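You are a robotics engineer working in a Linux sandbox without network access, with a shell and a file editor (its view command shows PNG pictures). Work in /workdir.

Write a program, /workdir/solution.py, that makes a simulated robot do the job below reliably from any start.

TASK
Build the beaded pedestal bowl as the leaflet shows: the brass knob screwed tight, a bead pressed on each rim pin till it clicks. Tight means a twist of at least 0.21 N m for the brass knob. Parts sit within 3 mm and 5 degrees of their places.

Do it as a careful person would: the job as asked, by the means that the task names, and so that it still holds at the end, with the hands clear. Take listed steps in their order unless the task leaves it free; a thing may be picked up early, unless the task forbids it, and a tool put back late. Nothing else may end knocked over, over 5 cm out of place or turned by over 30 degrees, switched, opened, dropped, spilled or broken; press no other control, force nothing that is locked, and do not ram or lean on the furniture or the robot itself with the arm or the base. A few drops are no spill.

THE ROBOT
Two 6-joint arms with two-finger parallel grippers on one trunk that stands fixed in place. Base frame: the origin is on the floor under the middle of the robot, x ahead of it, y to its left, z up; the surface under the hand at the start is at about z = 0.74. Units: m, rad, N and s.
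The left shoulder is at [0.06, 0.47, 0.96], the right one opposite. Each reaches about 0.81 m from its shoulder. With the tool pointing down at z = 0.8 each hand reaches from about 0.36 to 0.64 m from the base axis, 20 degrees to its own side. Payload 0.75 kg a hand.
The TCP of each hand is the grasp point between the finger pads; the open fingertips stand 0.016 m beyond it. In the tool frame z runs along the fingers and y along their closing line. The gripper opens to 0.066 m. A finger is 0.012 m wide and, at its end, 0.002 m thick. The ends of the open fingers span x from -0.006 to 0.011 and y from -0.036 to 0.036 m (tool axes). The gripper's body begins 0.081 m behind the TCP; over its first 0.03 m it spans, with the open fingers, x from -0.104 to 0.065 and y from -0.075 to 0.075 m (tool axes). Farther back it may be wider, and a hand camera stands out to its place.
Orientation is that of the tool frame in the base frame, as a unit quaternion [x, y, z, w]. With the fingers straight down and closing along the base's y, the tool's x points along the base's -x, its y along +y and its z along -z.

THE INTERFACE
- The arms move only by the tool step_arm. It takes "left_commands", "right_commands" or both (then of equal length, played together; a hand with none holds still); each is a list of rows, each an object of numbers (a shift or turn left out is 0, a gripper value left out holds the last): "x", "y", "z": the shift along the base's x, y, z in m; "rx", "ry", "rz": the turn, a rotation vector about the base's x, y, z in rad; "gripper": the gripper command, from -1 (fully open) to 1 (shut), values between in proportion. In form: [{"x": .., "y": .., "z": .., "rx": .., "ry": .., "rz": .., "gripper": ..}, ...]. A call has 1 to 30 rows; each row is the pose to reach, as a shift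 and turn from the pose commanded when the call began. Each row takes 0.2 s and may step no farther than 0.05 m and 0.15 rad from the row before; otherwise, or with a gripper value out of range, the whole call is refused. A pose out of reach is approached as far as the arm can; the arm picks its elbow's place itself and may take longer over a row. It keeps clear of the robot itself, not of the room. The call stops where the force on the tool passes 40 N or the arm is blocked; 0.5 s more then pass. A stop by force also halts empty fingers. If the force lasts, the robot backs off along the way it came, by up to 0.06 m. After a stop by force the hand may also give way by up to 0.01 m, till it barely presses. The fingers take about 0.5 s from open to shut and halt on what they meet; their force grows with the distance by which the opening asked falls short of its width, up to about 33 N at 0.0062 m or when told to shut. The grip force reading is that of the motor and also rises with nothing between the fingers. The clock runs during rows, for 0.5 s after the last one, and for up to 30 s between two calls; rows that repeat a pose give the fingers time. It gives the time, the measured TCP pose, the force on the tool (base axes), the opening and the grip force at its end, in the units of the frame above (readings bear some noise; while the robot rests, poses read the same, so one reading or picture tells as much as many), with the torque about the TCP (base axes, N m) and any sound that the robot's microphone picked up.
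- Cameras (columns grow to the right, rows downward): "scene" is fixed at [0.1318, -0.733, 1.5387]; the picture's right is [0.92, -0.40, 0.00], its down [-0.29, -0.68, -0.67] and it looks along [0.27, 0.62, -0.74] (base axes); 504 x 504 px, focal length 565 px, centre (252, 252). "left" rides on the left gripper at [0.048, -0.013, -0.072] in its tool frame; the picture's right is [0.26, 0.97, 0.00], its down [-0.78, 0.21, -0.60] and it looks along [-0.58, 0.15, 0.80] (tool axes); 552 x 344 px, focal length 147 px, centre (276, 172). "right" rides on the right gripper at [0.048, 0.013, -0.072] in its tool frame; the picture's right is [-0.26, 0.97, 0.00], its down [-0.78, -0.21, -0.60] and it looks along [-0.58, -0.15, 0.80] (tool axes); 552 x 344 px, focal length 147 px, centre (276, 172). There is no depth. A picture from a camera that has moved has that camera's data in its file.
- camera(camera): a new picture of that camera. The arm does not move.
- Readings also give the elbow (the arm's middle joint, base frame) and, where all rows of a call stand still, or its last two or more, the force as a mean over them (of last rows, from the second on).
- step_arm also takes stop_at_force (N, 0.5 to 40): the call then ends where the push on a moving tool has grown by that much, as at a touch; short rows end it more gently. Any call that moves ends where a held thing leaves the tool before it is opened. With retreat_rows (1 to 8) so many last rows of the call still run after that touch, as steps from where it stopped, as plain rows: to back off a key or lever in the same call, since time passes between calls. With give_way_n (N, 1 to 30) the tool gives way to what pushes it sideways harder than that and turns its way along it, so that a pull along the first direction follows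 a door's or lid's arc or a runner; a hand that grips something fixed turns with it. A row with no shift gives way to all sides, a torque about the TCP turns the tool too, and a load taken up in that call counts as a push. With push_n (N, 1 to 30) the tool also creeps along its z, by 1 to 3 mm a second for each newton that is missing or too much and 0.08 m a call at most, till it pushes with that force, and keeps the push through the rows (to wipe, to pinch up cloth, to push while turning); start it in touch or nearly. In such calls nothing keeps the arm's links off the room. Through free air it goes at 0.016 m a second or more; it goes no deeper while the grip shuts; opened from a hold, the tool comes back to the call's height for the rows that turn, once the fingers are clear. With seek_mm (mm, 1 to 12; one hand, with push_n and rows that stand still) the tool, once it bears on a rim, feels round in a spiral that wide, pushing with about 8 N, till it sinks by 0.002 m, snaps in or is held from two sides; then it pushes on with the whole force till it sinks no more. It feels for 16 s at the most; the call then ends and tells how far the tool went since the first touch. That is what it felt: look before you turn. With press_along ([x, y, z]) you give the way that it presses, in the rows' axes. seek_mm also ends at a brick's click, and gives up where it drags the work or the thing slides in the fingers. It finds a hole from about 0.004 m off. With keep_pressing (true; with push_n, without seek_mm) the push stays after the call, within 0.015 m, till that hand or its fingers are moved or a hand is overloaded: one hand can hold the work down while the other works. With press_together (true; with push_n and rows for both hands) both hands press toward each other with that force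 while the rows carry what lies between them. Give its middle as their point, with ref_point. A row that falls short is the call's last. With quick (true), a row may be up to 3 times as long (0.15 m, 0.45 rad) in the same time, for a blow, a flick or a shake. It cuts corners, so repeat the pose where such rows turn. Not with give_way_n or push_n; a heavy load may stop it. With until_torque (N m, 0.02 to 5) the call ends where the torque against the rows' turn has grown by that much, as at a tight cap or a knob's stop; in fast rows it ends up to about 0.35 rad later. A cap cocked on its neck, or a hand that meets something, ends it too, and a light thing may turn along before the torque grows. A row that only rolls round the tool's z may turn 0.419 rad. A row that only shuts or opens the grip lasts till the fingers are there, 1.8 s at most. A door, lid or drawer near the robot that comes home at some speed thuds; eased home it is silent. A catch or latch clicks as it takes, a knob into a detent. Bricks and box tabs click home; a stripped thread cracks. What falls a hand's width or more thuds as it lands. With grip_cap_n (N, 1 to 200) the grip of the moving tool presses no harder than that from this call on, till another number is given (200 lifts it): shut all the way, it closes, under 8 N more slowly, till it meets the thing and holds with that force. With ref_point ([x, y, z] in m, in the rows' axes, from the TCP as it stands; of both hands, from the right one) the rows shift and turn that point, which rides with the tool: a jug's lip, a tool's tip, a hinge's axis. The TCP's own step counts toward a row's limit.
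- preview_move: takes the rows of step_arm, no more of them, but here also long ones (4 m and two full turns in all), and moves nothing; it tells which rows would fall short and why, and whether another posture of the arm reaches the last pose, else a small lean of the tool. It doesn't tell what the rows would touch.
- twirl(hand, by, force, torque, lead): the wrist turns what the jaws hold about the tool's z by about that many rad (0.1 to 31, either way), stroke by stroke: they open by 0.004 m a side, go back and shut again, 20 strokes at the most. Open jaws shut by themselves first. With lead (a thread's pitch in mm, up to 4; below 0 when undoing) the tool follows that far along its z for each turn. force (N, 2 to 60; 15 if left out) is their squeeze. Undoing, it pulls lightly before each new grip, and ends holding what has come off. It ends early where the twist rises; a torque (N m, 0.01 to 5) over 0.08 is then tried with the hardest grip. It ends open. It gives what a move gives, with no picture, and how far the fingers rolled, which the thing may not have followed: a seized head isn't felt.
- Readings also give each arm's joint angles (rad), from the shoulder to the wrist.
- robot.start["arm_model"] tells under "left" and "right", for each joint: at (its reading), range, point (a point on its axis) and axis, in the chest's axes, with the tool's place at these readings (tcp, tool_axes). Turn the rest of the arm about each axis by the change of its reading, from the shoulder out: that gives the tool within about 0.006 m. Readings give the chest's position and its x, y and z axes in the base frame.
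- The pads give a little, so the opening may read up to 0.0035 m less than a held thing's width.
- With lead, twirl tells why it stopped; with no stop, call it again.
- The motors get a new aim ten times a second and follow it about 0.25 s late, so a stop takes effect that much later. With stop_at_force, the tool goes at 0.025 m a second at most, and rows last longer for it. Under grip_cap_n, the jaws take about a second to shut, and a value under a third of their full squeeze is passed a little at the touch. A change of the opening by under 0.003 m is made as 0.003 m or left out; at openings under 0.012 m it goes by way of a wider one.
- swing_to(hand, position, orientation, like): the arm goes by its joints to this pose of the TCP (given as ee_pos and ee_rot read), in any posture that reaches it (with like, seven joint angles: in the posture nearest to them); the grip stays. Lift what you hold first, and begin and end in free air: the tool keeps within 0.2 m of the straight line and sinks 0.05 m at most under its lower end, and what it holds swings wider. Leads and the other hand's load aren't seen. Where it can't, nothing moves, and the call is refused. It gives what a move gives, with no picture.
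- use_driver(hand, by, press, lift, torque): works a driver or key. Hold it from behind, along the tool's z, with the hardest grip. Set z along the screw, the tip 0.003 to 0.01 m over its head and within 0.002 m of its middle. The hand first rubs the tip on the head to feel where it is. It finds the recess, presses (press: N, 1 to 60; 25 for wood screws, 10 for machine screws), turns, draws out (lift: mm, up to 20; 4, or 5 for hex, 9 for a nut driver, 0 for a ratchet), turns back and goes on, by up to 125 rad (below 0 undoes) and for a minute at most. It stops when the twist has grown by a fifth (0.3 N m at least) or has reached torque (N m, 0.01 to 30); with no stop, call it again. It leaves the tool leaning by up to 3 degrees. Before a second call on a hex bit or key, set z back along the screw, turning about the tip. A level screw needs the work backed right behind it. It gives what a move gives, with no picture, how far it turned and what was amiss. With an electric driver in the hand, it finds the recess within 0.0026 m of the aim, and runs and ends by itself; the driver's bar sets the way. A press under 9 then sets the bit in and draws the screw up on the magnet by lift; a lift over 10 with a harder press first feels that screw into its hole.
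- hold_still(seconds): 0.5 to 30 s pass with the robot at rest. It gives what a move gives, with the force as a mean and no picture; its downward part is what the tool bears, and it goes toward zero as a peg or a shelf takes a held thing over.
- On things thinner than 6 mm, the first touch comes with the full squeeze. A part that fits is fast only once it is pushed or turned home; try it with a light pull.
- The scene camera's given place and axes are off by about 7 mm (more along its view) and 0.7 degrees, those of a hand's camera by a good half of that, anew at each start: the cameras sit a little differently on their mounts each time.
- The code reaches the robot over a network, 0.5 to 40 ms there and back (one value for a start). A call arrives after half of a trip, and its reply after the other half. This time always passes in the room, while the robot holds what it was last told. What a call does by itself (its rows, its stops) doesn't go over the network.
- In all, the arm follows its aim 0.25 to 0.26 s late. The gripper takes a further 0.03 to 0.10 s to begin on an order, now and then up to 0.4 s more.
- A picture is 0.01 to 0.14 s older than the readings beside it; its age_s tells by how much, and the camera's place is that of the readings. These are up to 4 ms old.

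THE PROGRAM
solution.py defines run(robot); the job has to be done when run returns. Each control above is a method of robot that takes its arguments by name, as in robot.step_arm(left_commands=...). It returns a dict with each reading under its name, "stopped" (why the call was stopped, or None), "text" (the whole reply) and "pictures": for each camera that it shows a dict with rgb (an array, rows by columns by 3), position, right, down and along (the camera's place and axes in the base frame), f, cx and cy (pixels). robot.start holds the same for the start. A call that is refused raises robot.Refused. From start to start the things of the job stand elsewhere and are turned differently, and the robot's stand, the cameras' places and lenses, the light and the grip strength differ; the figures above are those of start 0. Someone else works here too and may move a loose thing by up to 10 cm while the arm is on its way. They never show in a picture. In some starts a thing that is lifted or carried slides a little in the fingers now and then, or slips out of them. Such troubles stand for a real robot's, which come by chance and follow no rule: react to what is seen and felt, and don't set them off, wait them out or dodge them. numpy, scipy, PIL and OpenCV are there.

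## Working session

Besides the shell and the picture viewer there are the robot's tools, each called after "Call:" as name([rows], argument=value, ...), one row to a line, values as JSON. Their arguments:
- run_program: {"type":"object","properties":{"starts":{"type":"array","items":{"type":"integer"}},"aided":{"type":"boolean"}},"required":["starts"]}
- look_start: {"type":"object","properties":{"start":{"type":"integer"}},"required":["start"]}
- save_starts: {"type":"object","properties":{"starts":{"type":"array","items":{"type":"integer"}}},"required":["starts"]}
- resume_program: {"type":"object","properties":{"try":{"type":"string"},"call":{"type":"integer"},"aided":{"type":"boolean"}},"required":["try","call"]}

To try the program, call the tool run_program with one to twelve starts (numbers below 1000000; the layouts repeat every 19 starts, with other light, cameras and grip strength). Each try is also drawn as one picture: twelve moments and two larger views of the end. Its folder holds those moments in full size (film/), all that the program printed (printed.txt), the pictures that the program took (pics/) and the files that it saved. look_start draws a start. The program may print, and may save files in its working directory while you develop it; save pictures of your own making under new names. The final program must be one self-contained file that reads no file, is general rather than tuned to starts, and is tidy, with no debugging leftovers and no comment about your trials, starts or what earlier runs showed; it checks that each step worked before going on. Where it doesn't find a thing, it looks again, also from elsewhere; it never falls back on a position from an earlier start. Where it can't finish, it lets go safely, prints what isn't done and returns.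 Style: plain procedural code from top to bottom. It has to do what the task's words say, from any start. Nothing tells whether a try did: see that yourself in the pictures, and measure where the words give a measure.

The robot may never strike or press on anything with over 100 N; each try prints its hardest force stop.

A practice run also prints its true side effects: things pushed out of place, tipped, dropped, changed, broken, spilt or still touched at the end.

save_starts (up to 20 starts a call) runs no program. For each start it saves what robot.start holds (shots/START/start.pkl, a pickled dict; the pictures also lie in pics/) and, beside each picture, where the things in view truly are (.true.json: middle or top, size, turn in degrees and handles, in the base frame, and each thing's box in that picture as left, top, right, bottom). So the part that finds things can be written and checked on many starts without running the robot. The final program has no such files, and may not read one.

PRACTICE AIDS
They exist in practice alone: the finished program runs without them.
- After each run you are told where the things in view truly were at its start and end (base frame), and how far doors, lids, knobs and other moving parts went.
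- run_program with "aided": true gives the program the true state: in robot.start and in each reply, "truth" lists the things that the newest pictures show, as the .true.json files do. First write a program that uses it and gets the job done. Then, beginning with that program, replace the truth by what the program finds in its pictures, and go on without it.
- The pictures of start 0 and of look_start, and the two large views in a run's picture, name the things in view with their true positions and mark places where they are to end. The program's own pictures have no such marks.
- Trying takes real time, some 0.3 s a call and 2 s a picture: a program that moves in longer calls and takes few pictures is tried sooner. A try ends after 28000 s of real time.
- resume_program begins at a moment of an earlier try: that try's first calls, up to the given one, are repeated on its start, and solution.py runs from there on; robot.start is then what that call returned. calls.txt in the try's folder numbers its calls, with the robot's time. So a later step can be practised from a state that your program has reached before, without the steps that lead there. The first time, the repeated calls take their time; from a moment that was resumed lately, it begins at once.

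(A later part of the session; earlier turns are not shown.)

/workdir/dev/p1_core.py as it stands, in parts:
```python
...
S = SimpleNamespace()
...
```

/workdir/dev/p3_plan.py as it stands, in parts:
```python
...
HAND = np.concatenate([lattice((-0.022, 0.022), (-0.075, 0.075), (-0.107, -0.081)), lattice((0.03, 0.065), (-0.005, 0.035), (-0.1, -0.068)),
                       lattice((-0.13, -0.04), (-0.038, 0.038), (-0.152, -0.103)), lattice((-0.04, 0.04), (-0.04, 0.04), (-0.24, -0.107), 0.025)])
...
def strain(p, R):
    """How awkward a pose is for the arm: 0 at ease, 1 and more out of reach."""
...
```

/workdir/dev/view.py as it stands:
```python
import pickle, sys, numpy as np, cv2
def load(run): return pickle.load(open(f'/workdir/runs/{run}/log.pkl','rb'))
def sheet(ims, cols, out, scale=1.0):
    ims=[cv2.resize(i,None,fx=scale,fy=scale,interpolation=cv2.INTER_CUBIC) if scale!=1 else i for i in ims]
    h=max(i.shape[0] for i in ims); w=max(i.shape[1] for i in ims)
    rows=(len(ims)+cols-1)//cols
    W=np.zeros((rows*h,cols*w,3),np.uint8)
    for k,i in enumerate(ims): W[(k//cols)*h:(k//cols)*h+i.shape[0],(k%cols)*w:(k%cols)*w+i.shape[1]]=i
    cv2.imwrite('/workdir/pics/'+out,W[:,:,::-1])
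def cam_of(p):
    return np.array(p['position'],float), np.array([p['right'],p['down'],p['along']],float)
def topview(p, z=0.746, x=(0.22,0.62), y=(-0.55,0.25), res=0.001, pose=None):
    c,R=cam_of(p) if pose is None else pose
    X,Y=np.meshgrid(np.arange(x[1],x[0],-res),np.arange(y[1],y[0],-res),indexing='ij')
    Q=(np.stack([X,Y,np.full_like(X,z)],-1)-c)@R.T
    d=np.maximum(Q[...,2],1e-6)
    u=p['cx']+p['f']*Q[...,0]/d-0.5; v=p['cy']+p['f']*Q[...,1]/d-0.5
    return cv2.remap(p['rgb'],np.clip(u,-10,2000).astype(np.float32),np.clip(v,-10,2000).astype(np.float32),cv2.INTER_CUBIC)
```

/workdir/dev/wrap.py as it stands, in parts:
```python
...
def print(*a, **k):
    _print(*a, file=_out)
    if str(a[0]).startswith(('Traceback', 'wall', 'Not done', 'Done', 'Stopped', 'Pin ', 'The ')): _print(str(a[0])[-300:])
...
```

```bash
cd /workdir/dev; cat > t13.py <<'E'
from rp import *
import re,collections
out,S.arm=pickle.load(open('/workdir/runs/037_start6/prev.pkl','rb')); S.origin=np.array([0.4,-0.15,0.745]); S.theta=np.zeros(18); S.bend=np.zeros(6)
print(collections.Counter(re.sub(r'[-\d.]+','#',t).split(';')[0][-60:] for *_,t in out))
rows=[]
for p,R,q,t in out:
    if 'body' not in t and 'every' not in t: continue
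    P=p+S.origin; w=P-0.2*R[:,2]; H=P+HAND@R.T
    el=np.array([0.06,-0.47,0.96])+0.303*np.array([np.sin(q[1]+0.196)*np.cos(q[0]),np.sin(q[1]+0.196)*np.sin(q[0]),np.cos(q[1]+0.196)])
    fa=np.linspace(el,w,10)
    rows.append(('body' in t,np.hypot(*w[:2]),np.hypot(*H[:,:2].T).min(),np.hypot(*fa[:,:2].T).min(),H[:,0].min(),*q,*P,strain(p,R)))
A=np.array(rows,float); bad=A[:,0]>0
print('n',len(A),'bad',bad.sum(),'bad with strain<1',(bad&(A[:,-1]<1)).sum())
print('wrist_r hand_r fore_r hand_x  q..   P  strain')
B=A[bad]; print(B[np.argsort(-B[:,2])][:28,1:])
for name,c in (('wrist',1),('hand',2),('fore',3)):
    print(name,[(th,int((bad&(A[:,c]>th)&(A[:,-1]<1)).sum()),int((~bad&(A[:,c]<th)&(A[:,-1]<1)).sum())) for th in (0.12,0.14,0.16,0.18,0.2,0.22,0.24,0.26)])
E
python t13.py
```

```text
Counter({'every row is in reach': 408, "all short: row # (row #: the arm would meet the robot's body": 31, 'ort: row # (row #: joint # at its end (# is at the shoulder)': 7, " short: row #, # (row #: the arm would meet the robot's body": 4})
n 443 bad 35 bad with strain<1 24
wrist_r hand_r fore_r hand_x  q..   P  strain
[[ 0.66  0.52  0.56  0.09 -0.66  0.17  2.57  0.33  1.03  1.64  0.19 -0.5   0.81  0.89]
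 [ 0.57  0.5   0.44  0.12 -0.46 -0.41  2.78 -0.2   0.72 -0.35  0.19 -0.56  0.85  1.73]
 [ 0.58  0.49  0.51  0.13 -0.51 -0.03  2.8   0.29  0.47 -0.58  0.2  -0.52  0.78  1.68]
 [ 0.53  0.46  0.45  0.12 -0.19 -0.5   2.77  0.19  0.85  1.4   0.2  -0.47  0.86  2.32]
 [ 0.52  0.45  0.48  0.14  0.11  0.05  2.67 -0.31  0.65  2.52  0.22 -0.49  0.79  1.24]
 [ 0.56  0.44  0.5   0.15 -0.25  0.02  2.74  0.75  0.75  0.37  0.22 -0.41  0.81  1.46]
 [ 0.5   0.4   0.46  0.09 -0.09 -0.6   2.93 -0.65  0.71 -1.33  0.19 -0.56  0.85  3.  ]
 [ 0.5   0.4   0.47  0.12  0.   -0.5   2.87  0.54  0.69 -0.73  0.21 -0.4   0.85  2.32]
 [ 0.49  0.39  0.48  0.1   0.08  0.05  2.99  1.95  0.39 -1.04  0.21 -0.39  0.78  2.3 ]
 [ 0.48  0.34  0.46  0.17  0.36  0.2   2.5   0.92  0.96  0.72  0.21 -0.28  0.82  0.67]
 [ 0.41  0.32  0.41  0.04  0.71 -0.3   2.82 -0.44  0.65 -1.76  0.2  -0.41  0.83  1.74]
 [ 0.33  0.25  0.33  0.14  0.95  0.23  2.34  0.22  0.62  1.96  0.2  -0.23  0.79  0.17]
 [ 0.31  0.24  0.31  0.14  1.04  0.1   2.4  -0.14  0.41  2.69  0.23 -0.2   0.82  0.65]
 [ 0.28  0.23  0.28  0.1   1.16  0.18  2.44 -0.26  0.53  2.59  0.19 -0.24  0.79  0.46]
 [ 0.27  0.21  0.27  0.13  1.09  0.44  2.08 -0.03  0.9   2.37  0.2  -0.2   0.77  0.  ]
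 [ 0.32  0.21  0.32  0.14  0.98  0.27  2.41 -0.17  0.53 -0.48  0.22 -0.26  0.77  0.37]
 [ 0.34  0.21  0.34  0.13  0.93  0.39  2.43 -2.63  0.36  1.06  0.32 -0.19  0.77  2.66]
 [ 0.26  0.21  0.26  0.06  1.33  0.2   2.5  -0.73  0.67  1.71  0.19 -0.27  0.79  0.67]
 [ 0.32  0.2   0.32  0.15  0.95  0.38  2.14 -0.08  1.25 -0.87  0.2  -0.29  0.81  0.  ]
 [ 0.27  0.19  0.27  0.1   1.18  0.18  2.37 -0.26  0.56  0.12  0.19 -0.21  0.8   0.31]
 [ 0.26  0.19  0.26  0.03  1.23  0.23  2.38 -0.33  0.47 -2.06  0.19 -0.2   0.78  0.52]
 [ 0.29  0.17  0.29  0.11  1.06  0.24  2.29 -0.37  0.59 -0.87  0.25 -0.22  0.79  0.23]
 [ 0.23  0.17  0.23  0.13  1.2   0.42  1.96 -0.15  1.17  1.25  0.2  -0.19  0.81  0.  ]
 [ 0.28  0.17  0.27  0.16  1.09  0.65  1.53  0.25  1.44  0.07  0.19 -0.1   0.82  0.  ]
 [ 0.22  0.16  0.18  0.14  1.3   0.98  0.93 -0.06  0.99  0.1   0.23  0.12  0.78  0.3 ]
 [ 0.26  0.16  0.26  0.07  1.13  0.42  2.12  0.11  0.39 -2.44  0.22 -0.12  0.77  0.7 ]
 [ 0.21  0.15  0.15  0.11  1.37  1.2   0.6  -0.38  0.9   0.67  0.25  0.19  0.78  1.12]
 [ 0.23  0.14  0.23  0.14  1.2   0.44  1.91  0.33  0.44  0.97  0.2  -0.02  0.81  0.57]]
wrist [(0.12, 24, 0), (0.14, 23, 0), (0.16, 22, 2), (0.18, 21, 5), (0.2, 20, 15), (0.22, 17, 20), (0.24, 14, 26), (0.26, 12, 42)]
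hand [(0.12, 20, 11), (0.14, 17, 25), (0.16, 16, 37), (0.18, 11, 59), (0.2, 9, 83), (0.22, 5, 105), (0.24, 4, 125), (0.26, 2, 149)]
fore [(0.12, 24, 1), (0.14, 22, 1), (0.16, 21, 7), (0.18, 20, 10), (0.2, 19, 18), (0.22, 16, 28), (0.24, 14, 41), (0.26, 12, 60)]
```

```bash
cd /workdir; ls dev; wc -l dev/p[1-5]_*.py; cat dev/build.sh
```

```text
003_start2.pkl
003_start2c.pkl
003_start6.pkl
003_start6c.pkl
a10.py
a11.py
a12.py
a13.py
a2.py
a3.py
a4.py
a5.py
a6.py
a7.py
a8.py
a9.py
bak031
base.py
build.sh
common.py
e10.py
e11.py
e12.py
e13.py
e14.py
e15.py
e16.py
e17.py
e18.py
e2.py
e3.py
e4.py
e5.py
e6.py
e7.py
e8.py
e9.py
g.py
grid0.py
grid1.py
inject.py
k.py
lag.py
lv.py
old_p4.txt
p1_core.py
p2_vision.py
p3_plan.py
p4_find.py
p5_job.py
plan.txt
probe.py
rp.py
sum.py
t1.py
t10.py
t11.py
t12.py
t13.py
t2.py
t3.py
t4.py
t5.py
t6.py
t7.py
t8.py
t9.py
tl.py
view.py
wrap.py
  491 dev/p1_core.py
  265 dev/p2_vision.py
  173 dev/p3_plan.py
  213 dev/p4_find.py
  330 dev/p5_job.py
 1472 total
#!/bin/bash
# build.sh [-i] [extra files]: dev build with wrapper (-i: with injected troubles)
cd /workdir; I=""; if [ "$1" = "-i" ]; then I=dev/inject.py; shift; fi
cat dev/p[1-9]_*.py "$@" dev/wrap.py $I > solution.py; python -m py_compile solution.py
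```

```bash
cd /workdir; cat dev/p1_*.py
```

```text
"""Build the beaded pedestal bowl with the right arm.

All places are in the frame of the cutting mat (origin in the middle of its top). The mat's 20 mm grid gives the
true pose of the hand camera in every picture; the arm's joint offsets are fitted to these poses as they come in.
"""
from contextlib import suppress
from types import SimpleNamespace

import cv2
import numpy as np
from scipy.optimize import lsq_linear
from scipy.spatial.transform import Rotation

PITCH = 0.02
MAT_HALF = np.array([0.16, 0.36])
JOINTS = [0, 1, 3, 4, 5, 6]
FINE = [1, 3, 4]
PLAY = np.array([0.0017, 0.012, 0.008, 0.0025, 0.003, 0.0015])   # lag of each joint behind its aim from friction
SAG = np.array([0.0, -0.015, -0.006, 0.0, 0.0, 0.0])
STIFFNESS = np.array([240.0, 240.0, 240.0, 100.0, 100.0, 100.0])
GIVE = np.array([0.001] * 3 + [0.003] * 3)                       # how far the camera may lie from its fitted pose
OPENING, WRIST = 0.066, 0.2
UP = np.array([0.0, 0.0, 1.0])

S = SimpleNamespace()


class Trouble(Exception):
    """A step that cannot be finished."""


class Dropped(Exception):
    """A part has slipped out of the fingers."""


# ---------------------------------------------------------------- geometry

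def turn(w):
    return cv2.Rodrigues(np.asarray(w, float))[0]


def turn_of(R):
    return Rotation.from_matrix(R).as_rotvec()


def nearest_rotation(M):
    U, _, V = np.linalg.svd(M)
    return U @ V


def gap(p, R, p0, R0):
    return np.r_[p - p0, turn_of(R @ R0.T)]


def length(v):
    return float(np.linalg.norm(v))


def at_height(p, z):
    return np.array([p[0], p[1], z])


def attitude(yaw, pitch=0.0, roll=0.0):
    """Tool axes: fingers down, leaning by pitch toward the heading yaw, the camera on the near side."""
    return turn([0, 0, yaw]) @ turn([0, -pitch, 0]) @ turn([roll, 0, 0]) @ np.diag([-1.0, 1.0, -1.0])


def least_turn(a, b):
    """The smallest turn, as a vector, that takes the direction a to b."""
    axis = np.cross(a, b)
    return axis * np.arctan2(length(axis), a @ b) / max(length(axis), 1e-9)


def wrap(angle):
    return (angle + np.pi) % (2 * np.pi) - np.pi


def lean_and_yaw(R):
    lean = least_turn(-UP, R[:, 2])
    x = turn(-lean) @ R[:, 0]
    return lean, np.arctan2(-x[1], -x[0])


def heading(p):
    """Direction from the shoulder to a place."""
    shoulder = S.theta[:3] + turn(S.theta[3:6]) @ (S.arm.point[1] - S.origin)
    return float(np.arctan2(p[1] - shoulder[1], p[0] - shoulder[0]))


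# ---------------------------------------------------------------- the mat's grid

def rays(pic, uv):
    uv = np.asarray(uv, float)
    return np.concatenate([(uv - [pic['cx'], pic['cy']]) / pic['f'], np.ones(uv.shape[:-1] + (1,))], -1)


def green_mask(rgb):
    soft = cv2.GaussianBlur(rgb.astype(np.float32), (0, 0), 1.5)
    r, g, b = soft[..., 0], soft[..., 1], soft[..., 2]
    return (g - r > 0.05 * g) & (g > 50) & (g > 0.92 * b)


def grid_points(pic):
    """Rays through the middles of thin bright lines on the mat, and the lines' normals in the picture."""
    green = cv2.erode(green_mask(pic['rgb']).astype(np.uint8), np.ones((5, 5), np.uint8)) > 0
    g = cv2.GaussianBlur(np.log(pic['rgb'].astype(np.float32) @ np.float32([1, 0.5, 0.5]) + 20), (0, 0), 1.0)
    gx, gy = cv2.Sobel(g, -1, 1, 0, ksize=1) / 2, cv2.Sobel(g, -1, 0, 1, ksize=1) / 2
    xx, yy, xy = cv2.Sobel(g, -1, 2, 0, ksize=1), cv2.Sobel(g, -1, 0, 2, ksize=1), cv2.Sobel(g, -1, 1, 1, ksize=3) / 4
    angle = 0.5 * np.arctan2(-2 * cv2.GaussianBlur(xy, (0, 0), 1.2), cv2.GaussianBlur(yy - xx, (0, 0), 1.2))
    nx, ny = np.cos(angle), np.sin(angle)
    across = xx * nx * nx + 2 * xy * nx * ny + yy * ny * ny
    t = -(gx * nx + gy * ny) / np.minimum(across, -1e-6)
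    ok = green & (across < -0.007) & (np.maximum(abs(t * nx), abs(t * ny)) <= 0.52)
    ok &= abs(xx + yy - across) < -0.5 * across
    v, u = np.nonzero(ok)
    return rays(pic, np.c_[u + 0.5 + (t * nx)[ok], v + 0.5 + (t * ny)[ok]]), np.c_[nx[ok], ny[ok]]


def grid_terms(ray, normal, f, c, R):
    """Where line points meet the mat, which way their line runs, and how that changes with the camera's pose."""
    d = ray @ R.T
    down = np.maximum(-d[:, 2], 1e-3)
    a, b, h = d[:, 0] / down, d[:, 1] / down, c[2]
    gx = (R[0, :2] + a[:, None] * R[2, :2]) * (h / down / f)[:, None]
    gy = (R[1, :2] + b[:, None] * R[2, :2]) * (h / down / f)[:, None]
    sx, sy = np.hypot(*gx.T), np.hypot(*gy.T)
    ax, ay = abs((gx * normal).sum(1)) / sx, abs((gy * normal).sum(1)) / sy
    on_y = ay > ax
    one, zero = np.ones_like(a), np.zeros_like(a)
    J = np.where(on_y[:, None], np.c_[zero, one, b, h * (1 + b * b), -h * a * b, h * a],
                 np.c_[one, zero, a, h * a * b, -h * (1 + a * a), -h * b])
    per_pixel = np.where(on_y, sy, sx)
    usable = (np.maximum(ax, ay) > 0.95) & (per_pixel < 0.0045) & (down > 0.15)
    return c[:2] + h * np.c_[a, b], on_y, J, np.hypot(0.25 * per_pixel, 0.0003), usable


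def grid_fit(ray, normal, f, c0, R0, seed, spread):
    """Fit the camera's pose to the grid: from a patch round the seed outward, or with no seed to all of it at once."""
    c, R = c0.copy(), R0.copy()
    hit, on_y, J, sigma, usable = grid_terms(ray, normal, f, c, R)
    far = np.zeros(len(hit)) if seed is None else np.hypot(*(hit - hit[seed]).T)
    for k in (0, 1):
        near = usable & (far < 0.03) & (on_y == k)
        c[k] -= np.angle(np.exp(2j * np.pi * hit[near, k] / PITCH).sum()) * PITCH / (2 * np.pi)
    prior = 1 / np.array([0.02, 0.02, spread[0], spread[1], spread[1], spread[1]]) ** 2
    for reach, soft in ((0.03, 8), (0.03, 4), (0.045, 4), (0.065, 4), (0.1, 4), (0.15, 4), (0.25, 4), (1, 4), (1, 3), (1, 3), (1, 3)):
        hit, on_y, J, sigma, usable = grid_terms(ray, normal, f, c, R)
        value = np.where(on_y, hit[:, 1], hit[:, 0])
        miss = value - PITCH * np.round(value / PITCH)
        w = (usable & (far < reach)) / (1 + (miss / (soft * sigma)) ** 2) ** 2 / sigma ** 2 / 10
        H = (J * w[:, None]).T @ J + np.diag(prior)
        step = -np.linalg.solve(H, J.T @ (w * miss) + prior * gap(c, R, c0, R0))
        c, R = c + step[:3], turn(step[3:]) @ R
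    return SimpleNamespace(c=c, R=R, H=H, good=int((usable & (abs(miss) < 2.5 * sigma)).sum()), all=int(usable.sum()))


def grid_pose(pic, c0, R0, spread):
    """The camera's pose over the mat, up to whole cells of the grid; None where too little of it shows."""
    ray, normal = grid_points(pic)
    hit, on_y, _, _, usable = grid_terms(ray, normal, pic['f'], c0, R0)
    index = np.nonzero(usable)[0]
    if len(index) < 150:
        return None
    seeds = index[np.linspace(0, len(index) - 1, 60).astype(int)]
    near = (np.linalg.norm(hit[seeds, None] - hit[None], axis=2) < 0.03) & usable
    merit = np.minimum((near & on_y).sum(1), (near & ~on_y).sum(1))
    best = None
    for seed in [None, *seeds[np.argsort(-merit)][[0, 4, 8, 14, 20, 28]]]:
        fit = grid_fit(ray, normal, pic['f'], c0, R0, seed, spread)
        if best is None or fit.good > best.good:
            best = fit
        if best.good > 0.85 * best.all:
            break
    return best if best.good > 0.65 * best.all else None


def cell_votes(pic, c, R, shifts):
    """How well the mat's outline fits the green area, for shifts of the camera by whole cells."""
    green = green_mask(pic['rgb'])[2::4, 2::4]
    soft = cv2.GaussianBlur(pic['rgb'].astype(np.float32), (0, 0), 1.5)[2::4, 2::4]
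    wood = (soft[..., 0] > 0.99 * soft[..., 1]) & (soft[..., 0] > 1.05 * soft[..., 2]) & (soft[..., 0] > 90)
    v, u = np.mgrid[2:pic['rgb'].shape[0]:4, 2:pic['rgb'].shape[1]:4]
    d = rays(pic, np.stack([u, v], -1) + 0.5) @ R.T
    ok = d[..., 2] < -0.2 * np.linalg.norm(d, axis=-1)
    hit = c[:2] + c[2] * d[ok][:, :2] / -d[ok][:, 2:]
    inside = abs(hit[None] + PITCH * shifts[:, None, None]) < MAT_HALF
    return (inside[..., 0] * (green[ok] * 1.0 - wood[ok])) @ inside[..., 1].T


# ---------------------------------------------------------------- the arm's model

def read_arm_model(start):
    model, chest = start['arm_model']['right'], np.array(start['chest position'])
    axis, (low, high) = np.array(model['axis'])[JOINTS], np.array(model['range'])[JOINTS].T
    low[2] = 0.25   # the elbow stays a little bent
    return SimpleNamespace(at=np.array(model['at'])[JOINTS], point=np.array(model['point'])[JOINTS] + chest,
                           axis=axis / np.linalg.norm(axis, axis=1)[:, None], tcp=np.array(model['tcp']) + chest,
                           R=nearest_rotation(np.array(model['tool_axes']).T), low=low + 0.02, high=high - 0.02)


def read_pose(reply, hand='right'):
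    return np.array(reply[hand + '_ee_pos']), Rotation.from_quat(reply[hand + '_ee_rot']).as_matrix()


def nominal_tool(q):
    """Pose and Jacobian of the tool in the base frame, as the robot reckons them."""
    R, t, points, axes = np.eye(3), np.zeros(3), [], []
    for p, a, dq in zip(S.arm.point, S.arm.axis, q - S.arm.at):
        points.append(R @ p + t)
        axes.append(R @ a)
        Rj = turn(a * dq)
        t, R = R @ (p - Rj @ p) + t, R @ Rj
    tcp, axes = R @ S.arm.tcp + t, np.array(axes)
    return tcp, R @ S.arm.R, np.r_[np.cross(axes, tcp - np.array(points)).T, axes.T]


def fitted_tool(q):
    """The same in the mat's frame. S.theta: the mat's pose, the joints' offsets, the camera's seat."""
    p, R, J = nominal_tool(q + S.theta[6:12])
    B = turn(S.theta[3:6])
    return B @ (p - S.origin) + S.theta[:3], B @ R, np.r_[B @ J[:3], B @ J[3:]]


def true_tool(q):
    """The fitted pose with the bend that the last picture showed."""
    p, R, J = fitted_tool(q)
    return p + S.bend[:3], turn(S.bend[3:]) @ R, J


def camera_on(p, R):
    return p + R @ (S.seat[0] + S.theta[12:15]), R @ turn(S.theta[15:18]) @ S.seat[1]


def joints_for(model, p, R, q):
    """Joint angles for a pose; out of reach, the attitude gives way before the place."""
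    weight, q = np.array([1.0, 1.0, 1.0, 0.03, 0.03, 0.03]), np.clip(q, S.arm.low, S.arm.high)
    for _ in range(25):
        p0, R0, J = model(q)
        bounds = np.maximum(S.arm.low - q, -0.2), np.minimum(S.arm.high - q, 0.2)
        step = lsq_linear(J * weight[:, None], gap(p, R, p0, R0) * weight, bounds, method='bvls').x
        q = q + step
        if length(step) < 5e-4:
            break
    return q


def calibrate():
    """Fit S.theta to the camera poses seen with an unloaded hand."""
    prior = 1 / np.r_[0.04, 0.04, 0.002, 0.002, 0.002, 0.08, [0.06] * 6, [0.004] * 3, [0.008] * 3] ** 2
    for _ in range(3):
        H, g = np.diag(prior), -prior * S.theta
        for q, fix, weight in S.fixes:
            p, R, J = fitted_tool(q)
            c, Rc = camera_on(p, R)
            A = np.zeros((6, 18))
            A[:, :6] = np.eye(6)
            A[:3, 3:6] = np.cross(np.eye(3), c - S.theta[:3]).T
            A[:, 6:12] = J
            A[:3, 6:12] += np.cross(J[3:].T, c - p).T
            A[:3, 12:15] = A[3:, 15:18] = R
            miss = gap(fix.c, fix.R, c, Rc)
            W = weight / (1 + miss @ weight @ miss / 30)
            H, g = H + A.T @ W @ A, g + A.T @ W @ miss
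        S.theta = S.theta + np.linalg.solve(H, g)


def view_from(p, R, rgb):
    c, Rc = camera_on(p, R)
    return SimpleNamespace(rgb=rgb, f=S.lens.f, cx=S.lens.cx, cy=S.lens.cy, c=c, R=Rc, tool=(p, R), width=S.width)


def look(learn=False):
    """A picture from the right hand with the camera's true pose (c, R); it also corrects the tool's pose."""
    pic = S.robot.camera(camera='right')['pictures']['right']
    p, R, _ = fitted_tool(S.q)
    c0, R0 = camera_on(*true_tool(S.q)[:2])
    fix = grid_pose(pic, c0, R0, (0.008, 0.08) if len(S.fixes) < 6 else (0.003, 0.02))
    if fix is not None:
        fix.c[:2] -= PITCH * np.round((fix.c - c0)[:2] / PITCH)
        miss = gap(fix.c, fix.R, *camera_on(p, R))
    if fix is not None and (len(S.fixes) < 12 or miss @ np.linalg.solve(np.linalg.inv(fix.H) + np.diag(GIVE ** 2), miss) < 25):
        if learn:
            slack = np.diag(np.array([0.0003] * 3 + [0.001] * 3) ** 2)
            S.fixes.append((S.q, fix, np.linalg.inv(np.linalg.inv(fix.H) + slack)))
            calibrate()
            p, R, _ = fitted_tool(S.q)
        c, Rc = camera_on(p, R)
        trust = np.diag(1 / GIVE ** 2) * (0.1 if S.carried and S.carried.part is not BEAD else 1.0)
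        off = np.linalg.solve(fix.H + trust, fix.H @ gap(fix.c, fix.R, c, Rc))
        S.bend = np.r_[off[:3] + np.cross(off[3:], p - c), off[3:]]
    S.p, S.R, _ = true_tool(S.q)
    return prepare(view_from(S.p, S.R, pic['rgb']))


# ---------------------------------------------------------------- moving

def note(reply):
    """Take in the readings of a call; the pose reading is finer than that of the joints."""
    S.reply, S.width = reply, reply['right_gripper_width']
    S.clicks += 'snap' in str(reply.get('heard'))
    q = np.array(reply['right_joint angles'])[JOINTS]
    p, R, J = nominal_tool(q)
    w = np.array([1e4] * 3 + [1.2e3] * 3)
    S.q = q + np.linalg.lstsq(np.r_[J * w[:, None], 3e3 * np.eye(6)], np.r_[gap(*read_pose(reply), p, R) * w, np.zeros(6)], rcond=None)[0]
    S.p, S.R, _ = true_tool(S.q)


def check_load():
    if S.carried and S.width < 0.5 * S.carried.part.width:
        raise Dropped


def as_row(shift, gripper=None):
    row = dict(zip(('x', 'y', 'z', 'rx', 'ry', 'rz'), map(float, shift)))
    if gripper is not None:
        row['gripper'] = float(gripper)
    return row


def play(aims, gripper=None, **options):
    """Send joint aims as rows of the tool's pose."""
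    p0, R0, _ = nominal_tool(S.aim)
    steps, last = [], S.aim
    for aim in aims:
        step = gap(*nominal_tool(aim)[:2], *nominal_tool(last)[:2])
        parts = int(max(length(step[:3]) / 0.045, length(step[3:]) / 0.135, abs(aim[5] - last[5]) / 0.135)) + 1
        steps += [last + (aim - last) * (i + 1) / parts for i in range(parts)]
        last = aim
    for first in range(0, len(steps), 30):
        rows = [as_row(gap(*nominal_tool(aim)[:2], p0, R0), gripper) for aim in steps[first:first + 30]]
        note(S.robot.step_arm(right_commands=rows, **options))
        S.aim = steps[first:first + 30][-1]
        p0, R0, _ = nominal_tool(S.aim)
        if S.reply['stopped'] or 'out of reach' in S.reply['text'] and abs(S.aim - S.q - S.sag).max() > 0.035:
            S.aim, S.exact = S.q + S.sag, False
            break
    check_load()


def joints_along(p0, R0, q, p, R, step):
    """Joint angles along a straight line; the wrist rolls the way round that its range allows."""
    (lean0, yaw0), (lean, yaw) = lean_and_yaw(R0), lean_and_yaw(R)
    roll = wrap(yaw - yaw0)
    end = q[5] - roll + wrap(heading(p - WRIST * R[:, 2]) - heading(p0 - WRIST * R0[:, 2]))
    roll += end - wrap(end)
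    n = int(max(length(p - p0) / step, (length(lean - lean0) + abs(roll)) / (4 * step))) + 1
    path = []
    for share in np.arange(1, n + 1) / n:
        q = joints_for(true_tool, p0 + share * (p - p0), turn(lean0 + share * (lean - lean0)) @ attitude(yaw0 + share * roll), q)
        path.append(q)
    return path


def droop(q):
    """The part of the joints' sag that comes from the hand's weight."""
    return 6.5 * nominal_tool(q)[2][2] / STIFFNESS


def move(*poses, step=0.03, gripper=None, free=True):
    """Go through the poses in straight lines, each joint's aim led by its friction and sag. free: nothing is to be touched."""
    path = [S.q]
    for last, pose in zip(((S.p, S.R),) + poses, poses):
        path += joints_along(*last, path[-1], *pose, step)
    lead, aims = S.aim - S.q - S.sag, []
    for before, after in zip(path, path[1:]):
        lead = np.where(abs(after - before) > 0.0005, PLAY * np.sign(after - before), lead)
        aims.append(after + S.sag + droop(after) - droop(S.q) + lead)
    q0, S.sag = S.q, S.sag + droop(path[-1]) - droop(S.q)
    play(aims, gripper)
    if S.reply['stopped']:
        note(S.robot.hold_still(seconds=1))
        check_load()
        if free:
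            raise Trouble('the arm was stopped on its way')
    elif free and abs(path[-1] - S.q).max() < 0.04:
        moved = abs(S.q - q0)
        S.sag = S.sag + np.clip(moved / 0.04, 0.1, 0.8) * (path[-1] - S.q) * (abs(path[-1] - q0) > 0.0005)


def fine_step(point, target):
    """Turns of the shoulder and the two wrist hinges that bring a point of the tool frame to a target."""
    J, arm = true_tool(S.q)[2], S.R @ point
    step = np.zeros(6)
    step[FINE] = np.linalg.solve((J[:3] + np.cross(J[3:].T, arm).T)[:, FINE], target - S.p - arm)
    return step


def shoulder_aim(step):
    """The aim that turns the shoulder alone by a step; where it turns back it has its friction to cross first."""
    aim, way = S.aim.copy(), np.sign(step)
    aim[1] = S.q[1] + S.sag[1] + step + way * max(way * (S.aim - S.q - S.sag)[1], PLAY[1])
    return aim


def settle(target, point=np.zeros(3), within=0.0005, slack=0.0015):
    """Bring a point of the tool over a target by the wrist, which a dying shake frees from its friction."""
    for _ in range(7):
        step = fine_step(point, target)
        lift = abs(step[1]) > 2 * slack
        if not lift and length(step[3:5]) * WRIST < within:
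            return
        aim, wanted = shoulder_aim(step[1]) if lift else S.aim.copy(), S.q + step
        aim[3:5] = (wanted + S.sag)[3:5]
        play([aim + np.r_[0, 0, 0, shake, shake, 0] for shake in (0.015, -0.012, 0.009, -0.006, 0.003, 0.0)])
        S.sag = S.sag + (wanted - S.q) * [0, 0, 0, 0.5, 0.5, 0]


def sink(step):
    """Lower the tool slowly by the shoulder alone."""
    aim, rows = shoulder_aim(step), int(step / 0.004) + 1
    play([aim - np.r_[0, step * (rows - 1 - i) / rows, 0, 0, 0, 0] for i in range(rows)])


def lead_for(force):
    """How far the joints' aims must lie ahead for the tool to push with this force."""
    bend = true_tool(S.q)[2][:3].T @ force / STIFFNESS
    return bend + np.clip(bend, -PLAY / 2, PLAY / 2)


def jaws(width):
    return float(np.clip(1 - 2 * width / OPENING, -1, 1))


def set_jaws(width):
    """Open or shut to a width; 0 grips."""
    note(S.robot.step_arm(right_commands=[as_row(np.zeros(6), jaws(width))]))


def begin(robot):
    S.robot, S.arm = robot, read_arm_model(robot.start)
    S.origin, S.theta, S.bend, S.sag = np.array([0.4, -0.15, 0.745]), np.zeros(18), np.zeros(6), SAG
    S.fixes, S.things, S.beads, S.clicks = [], [], {}, 0
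    S.plinth = S.dish = S.carried = S.lost = None
    pic = robot.start['pictures']['right']
    S.lens, (p, R) = SimpleNamespace(**pic), read_pose(robot.start)
    S.seat = R.T @ (pic['position'] - p), nearest_rotation(R.T @ np.array([pic['right'], pic['down'], pic['along']]).T)
    note(robot.start)
    S.aim, S.exact = S.q + S.sag, False


def swing(p, R):
    """Go to a pose by the joints; from then on the pose that the robot aims at is known exactly."""
    aim = joints_for(true_tool, p, R, S.q) + S.sag
    p, R, _ = nominal_tool(aim)
    try:
        note(S.robot.swing_to(hand='right', position=p.tolist(), orientation=Rotation.from_matrix(R).as_quat().tolist(),
                              like=np.insert(aim, 2, 0.0).tolist()))
    except S.robot.Refused:
        return
    S.aim, S.exact = (S.q + S.sag, False) if S.reply['stopped'] else (aim, True)
    check_load()


def park_left_arm():
    p, _ = read_pose(S.reply, 'left')
    way = np.array([0.33, 0.45, 1.03]) - p
    n = int(length(way) / 0.04) + 1
    note(S.robot.step_arm(left_commands=[as_row(np.r_[way * i / n, 0, 0, 0]) for i in range(1, n + 1)]))


def find_mat():
    """Find which cell of the grid the camera is over, by the mat's outline."""
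    shifts = np.arange(-6, 7)
    for x, y, z, yaw, pitch in ((-0.02, -0.2, 0.25, 0.2, -0.2), (0.0, -0.1, 0.27, 0.6, -0.2), (-0.04, -0.28, 0.22, 0.0, -0.1)):
        swing(np.array([x, y, z]), attitude(yaw, pitch))
        pic = S.robot.camera(camera='right')['pictures']['right']
        c0, R0 = camera_on(S.p, S.R)
        fix = grid_pose(pic, c0, R0, (0.008, 0.08))
        if fix is None:
            continue
        votes = cell_votes(pic, fix.c, fix.R, shifts)
        i, j = np.unravel_index(votes.argmax(), votes.shape)
        if votes[i, j] - np.sort(votes.ravel())[-2] >= 10:
            fix.c[:2] += PITCH * shifts[[i, j]]
            S.fixes.append((S.q, fix, np.diag(1 / GIVE ** 2)))
            calibrate()
            S.p, S.R, _ = true_tool(S.q)
            return
    raise Trouble('the mat was not found')


def survey():
    """Look over the mat from many sides; this also calibrates the arm."""
    views = []
    for x, y, z, yaw, pitch, roll in ((0.0, -0.22, 0.16, -30, -10, 0), (0.02, -0.22, 0.13, 60, 0, 0), (-0.04, -0.2, 0.12, 20, 22, 0),
                                      (-0.05, -0.1, 0.15, 110, -5, 0), (-0.05, -0.05, 0.16, 40, -20, 0), (-0.06, 0.05, 0.16, 0, 0, 20),
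                                      (-0.04, 0.12, 0.17, 60, 10, -15), (0.0, 0.17, 0.18, 55, 20, 0), (0.06, 0.03, 0.2, 100, 0, 0),
                                      (0.08, 0.0, 0.19, -20, 0, 0), (0.02, -0.03, 0.18, 40, 10, 0)):
        move((np.array([x, y, z]), attitude(*np.radians([yaw, pitch, roll]))))
        views.append(look(learn=True))
    return views
```

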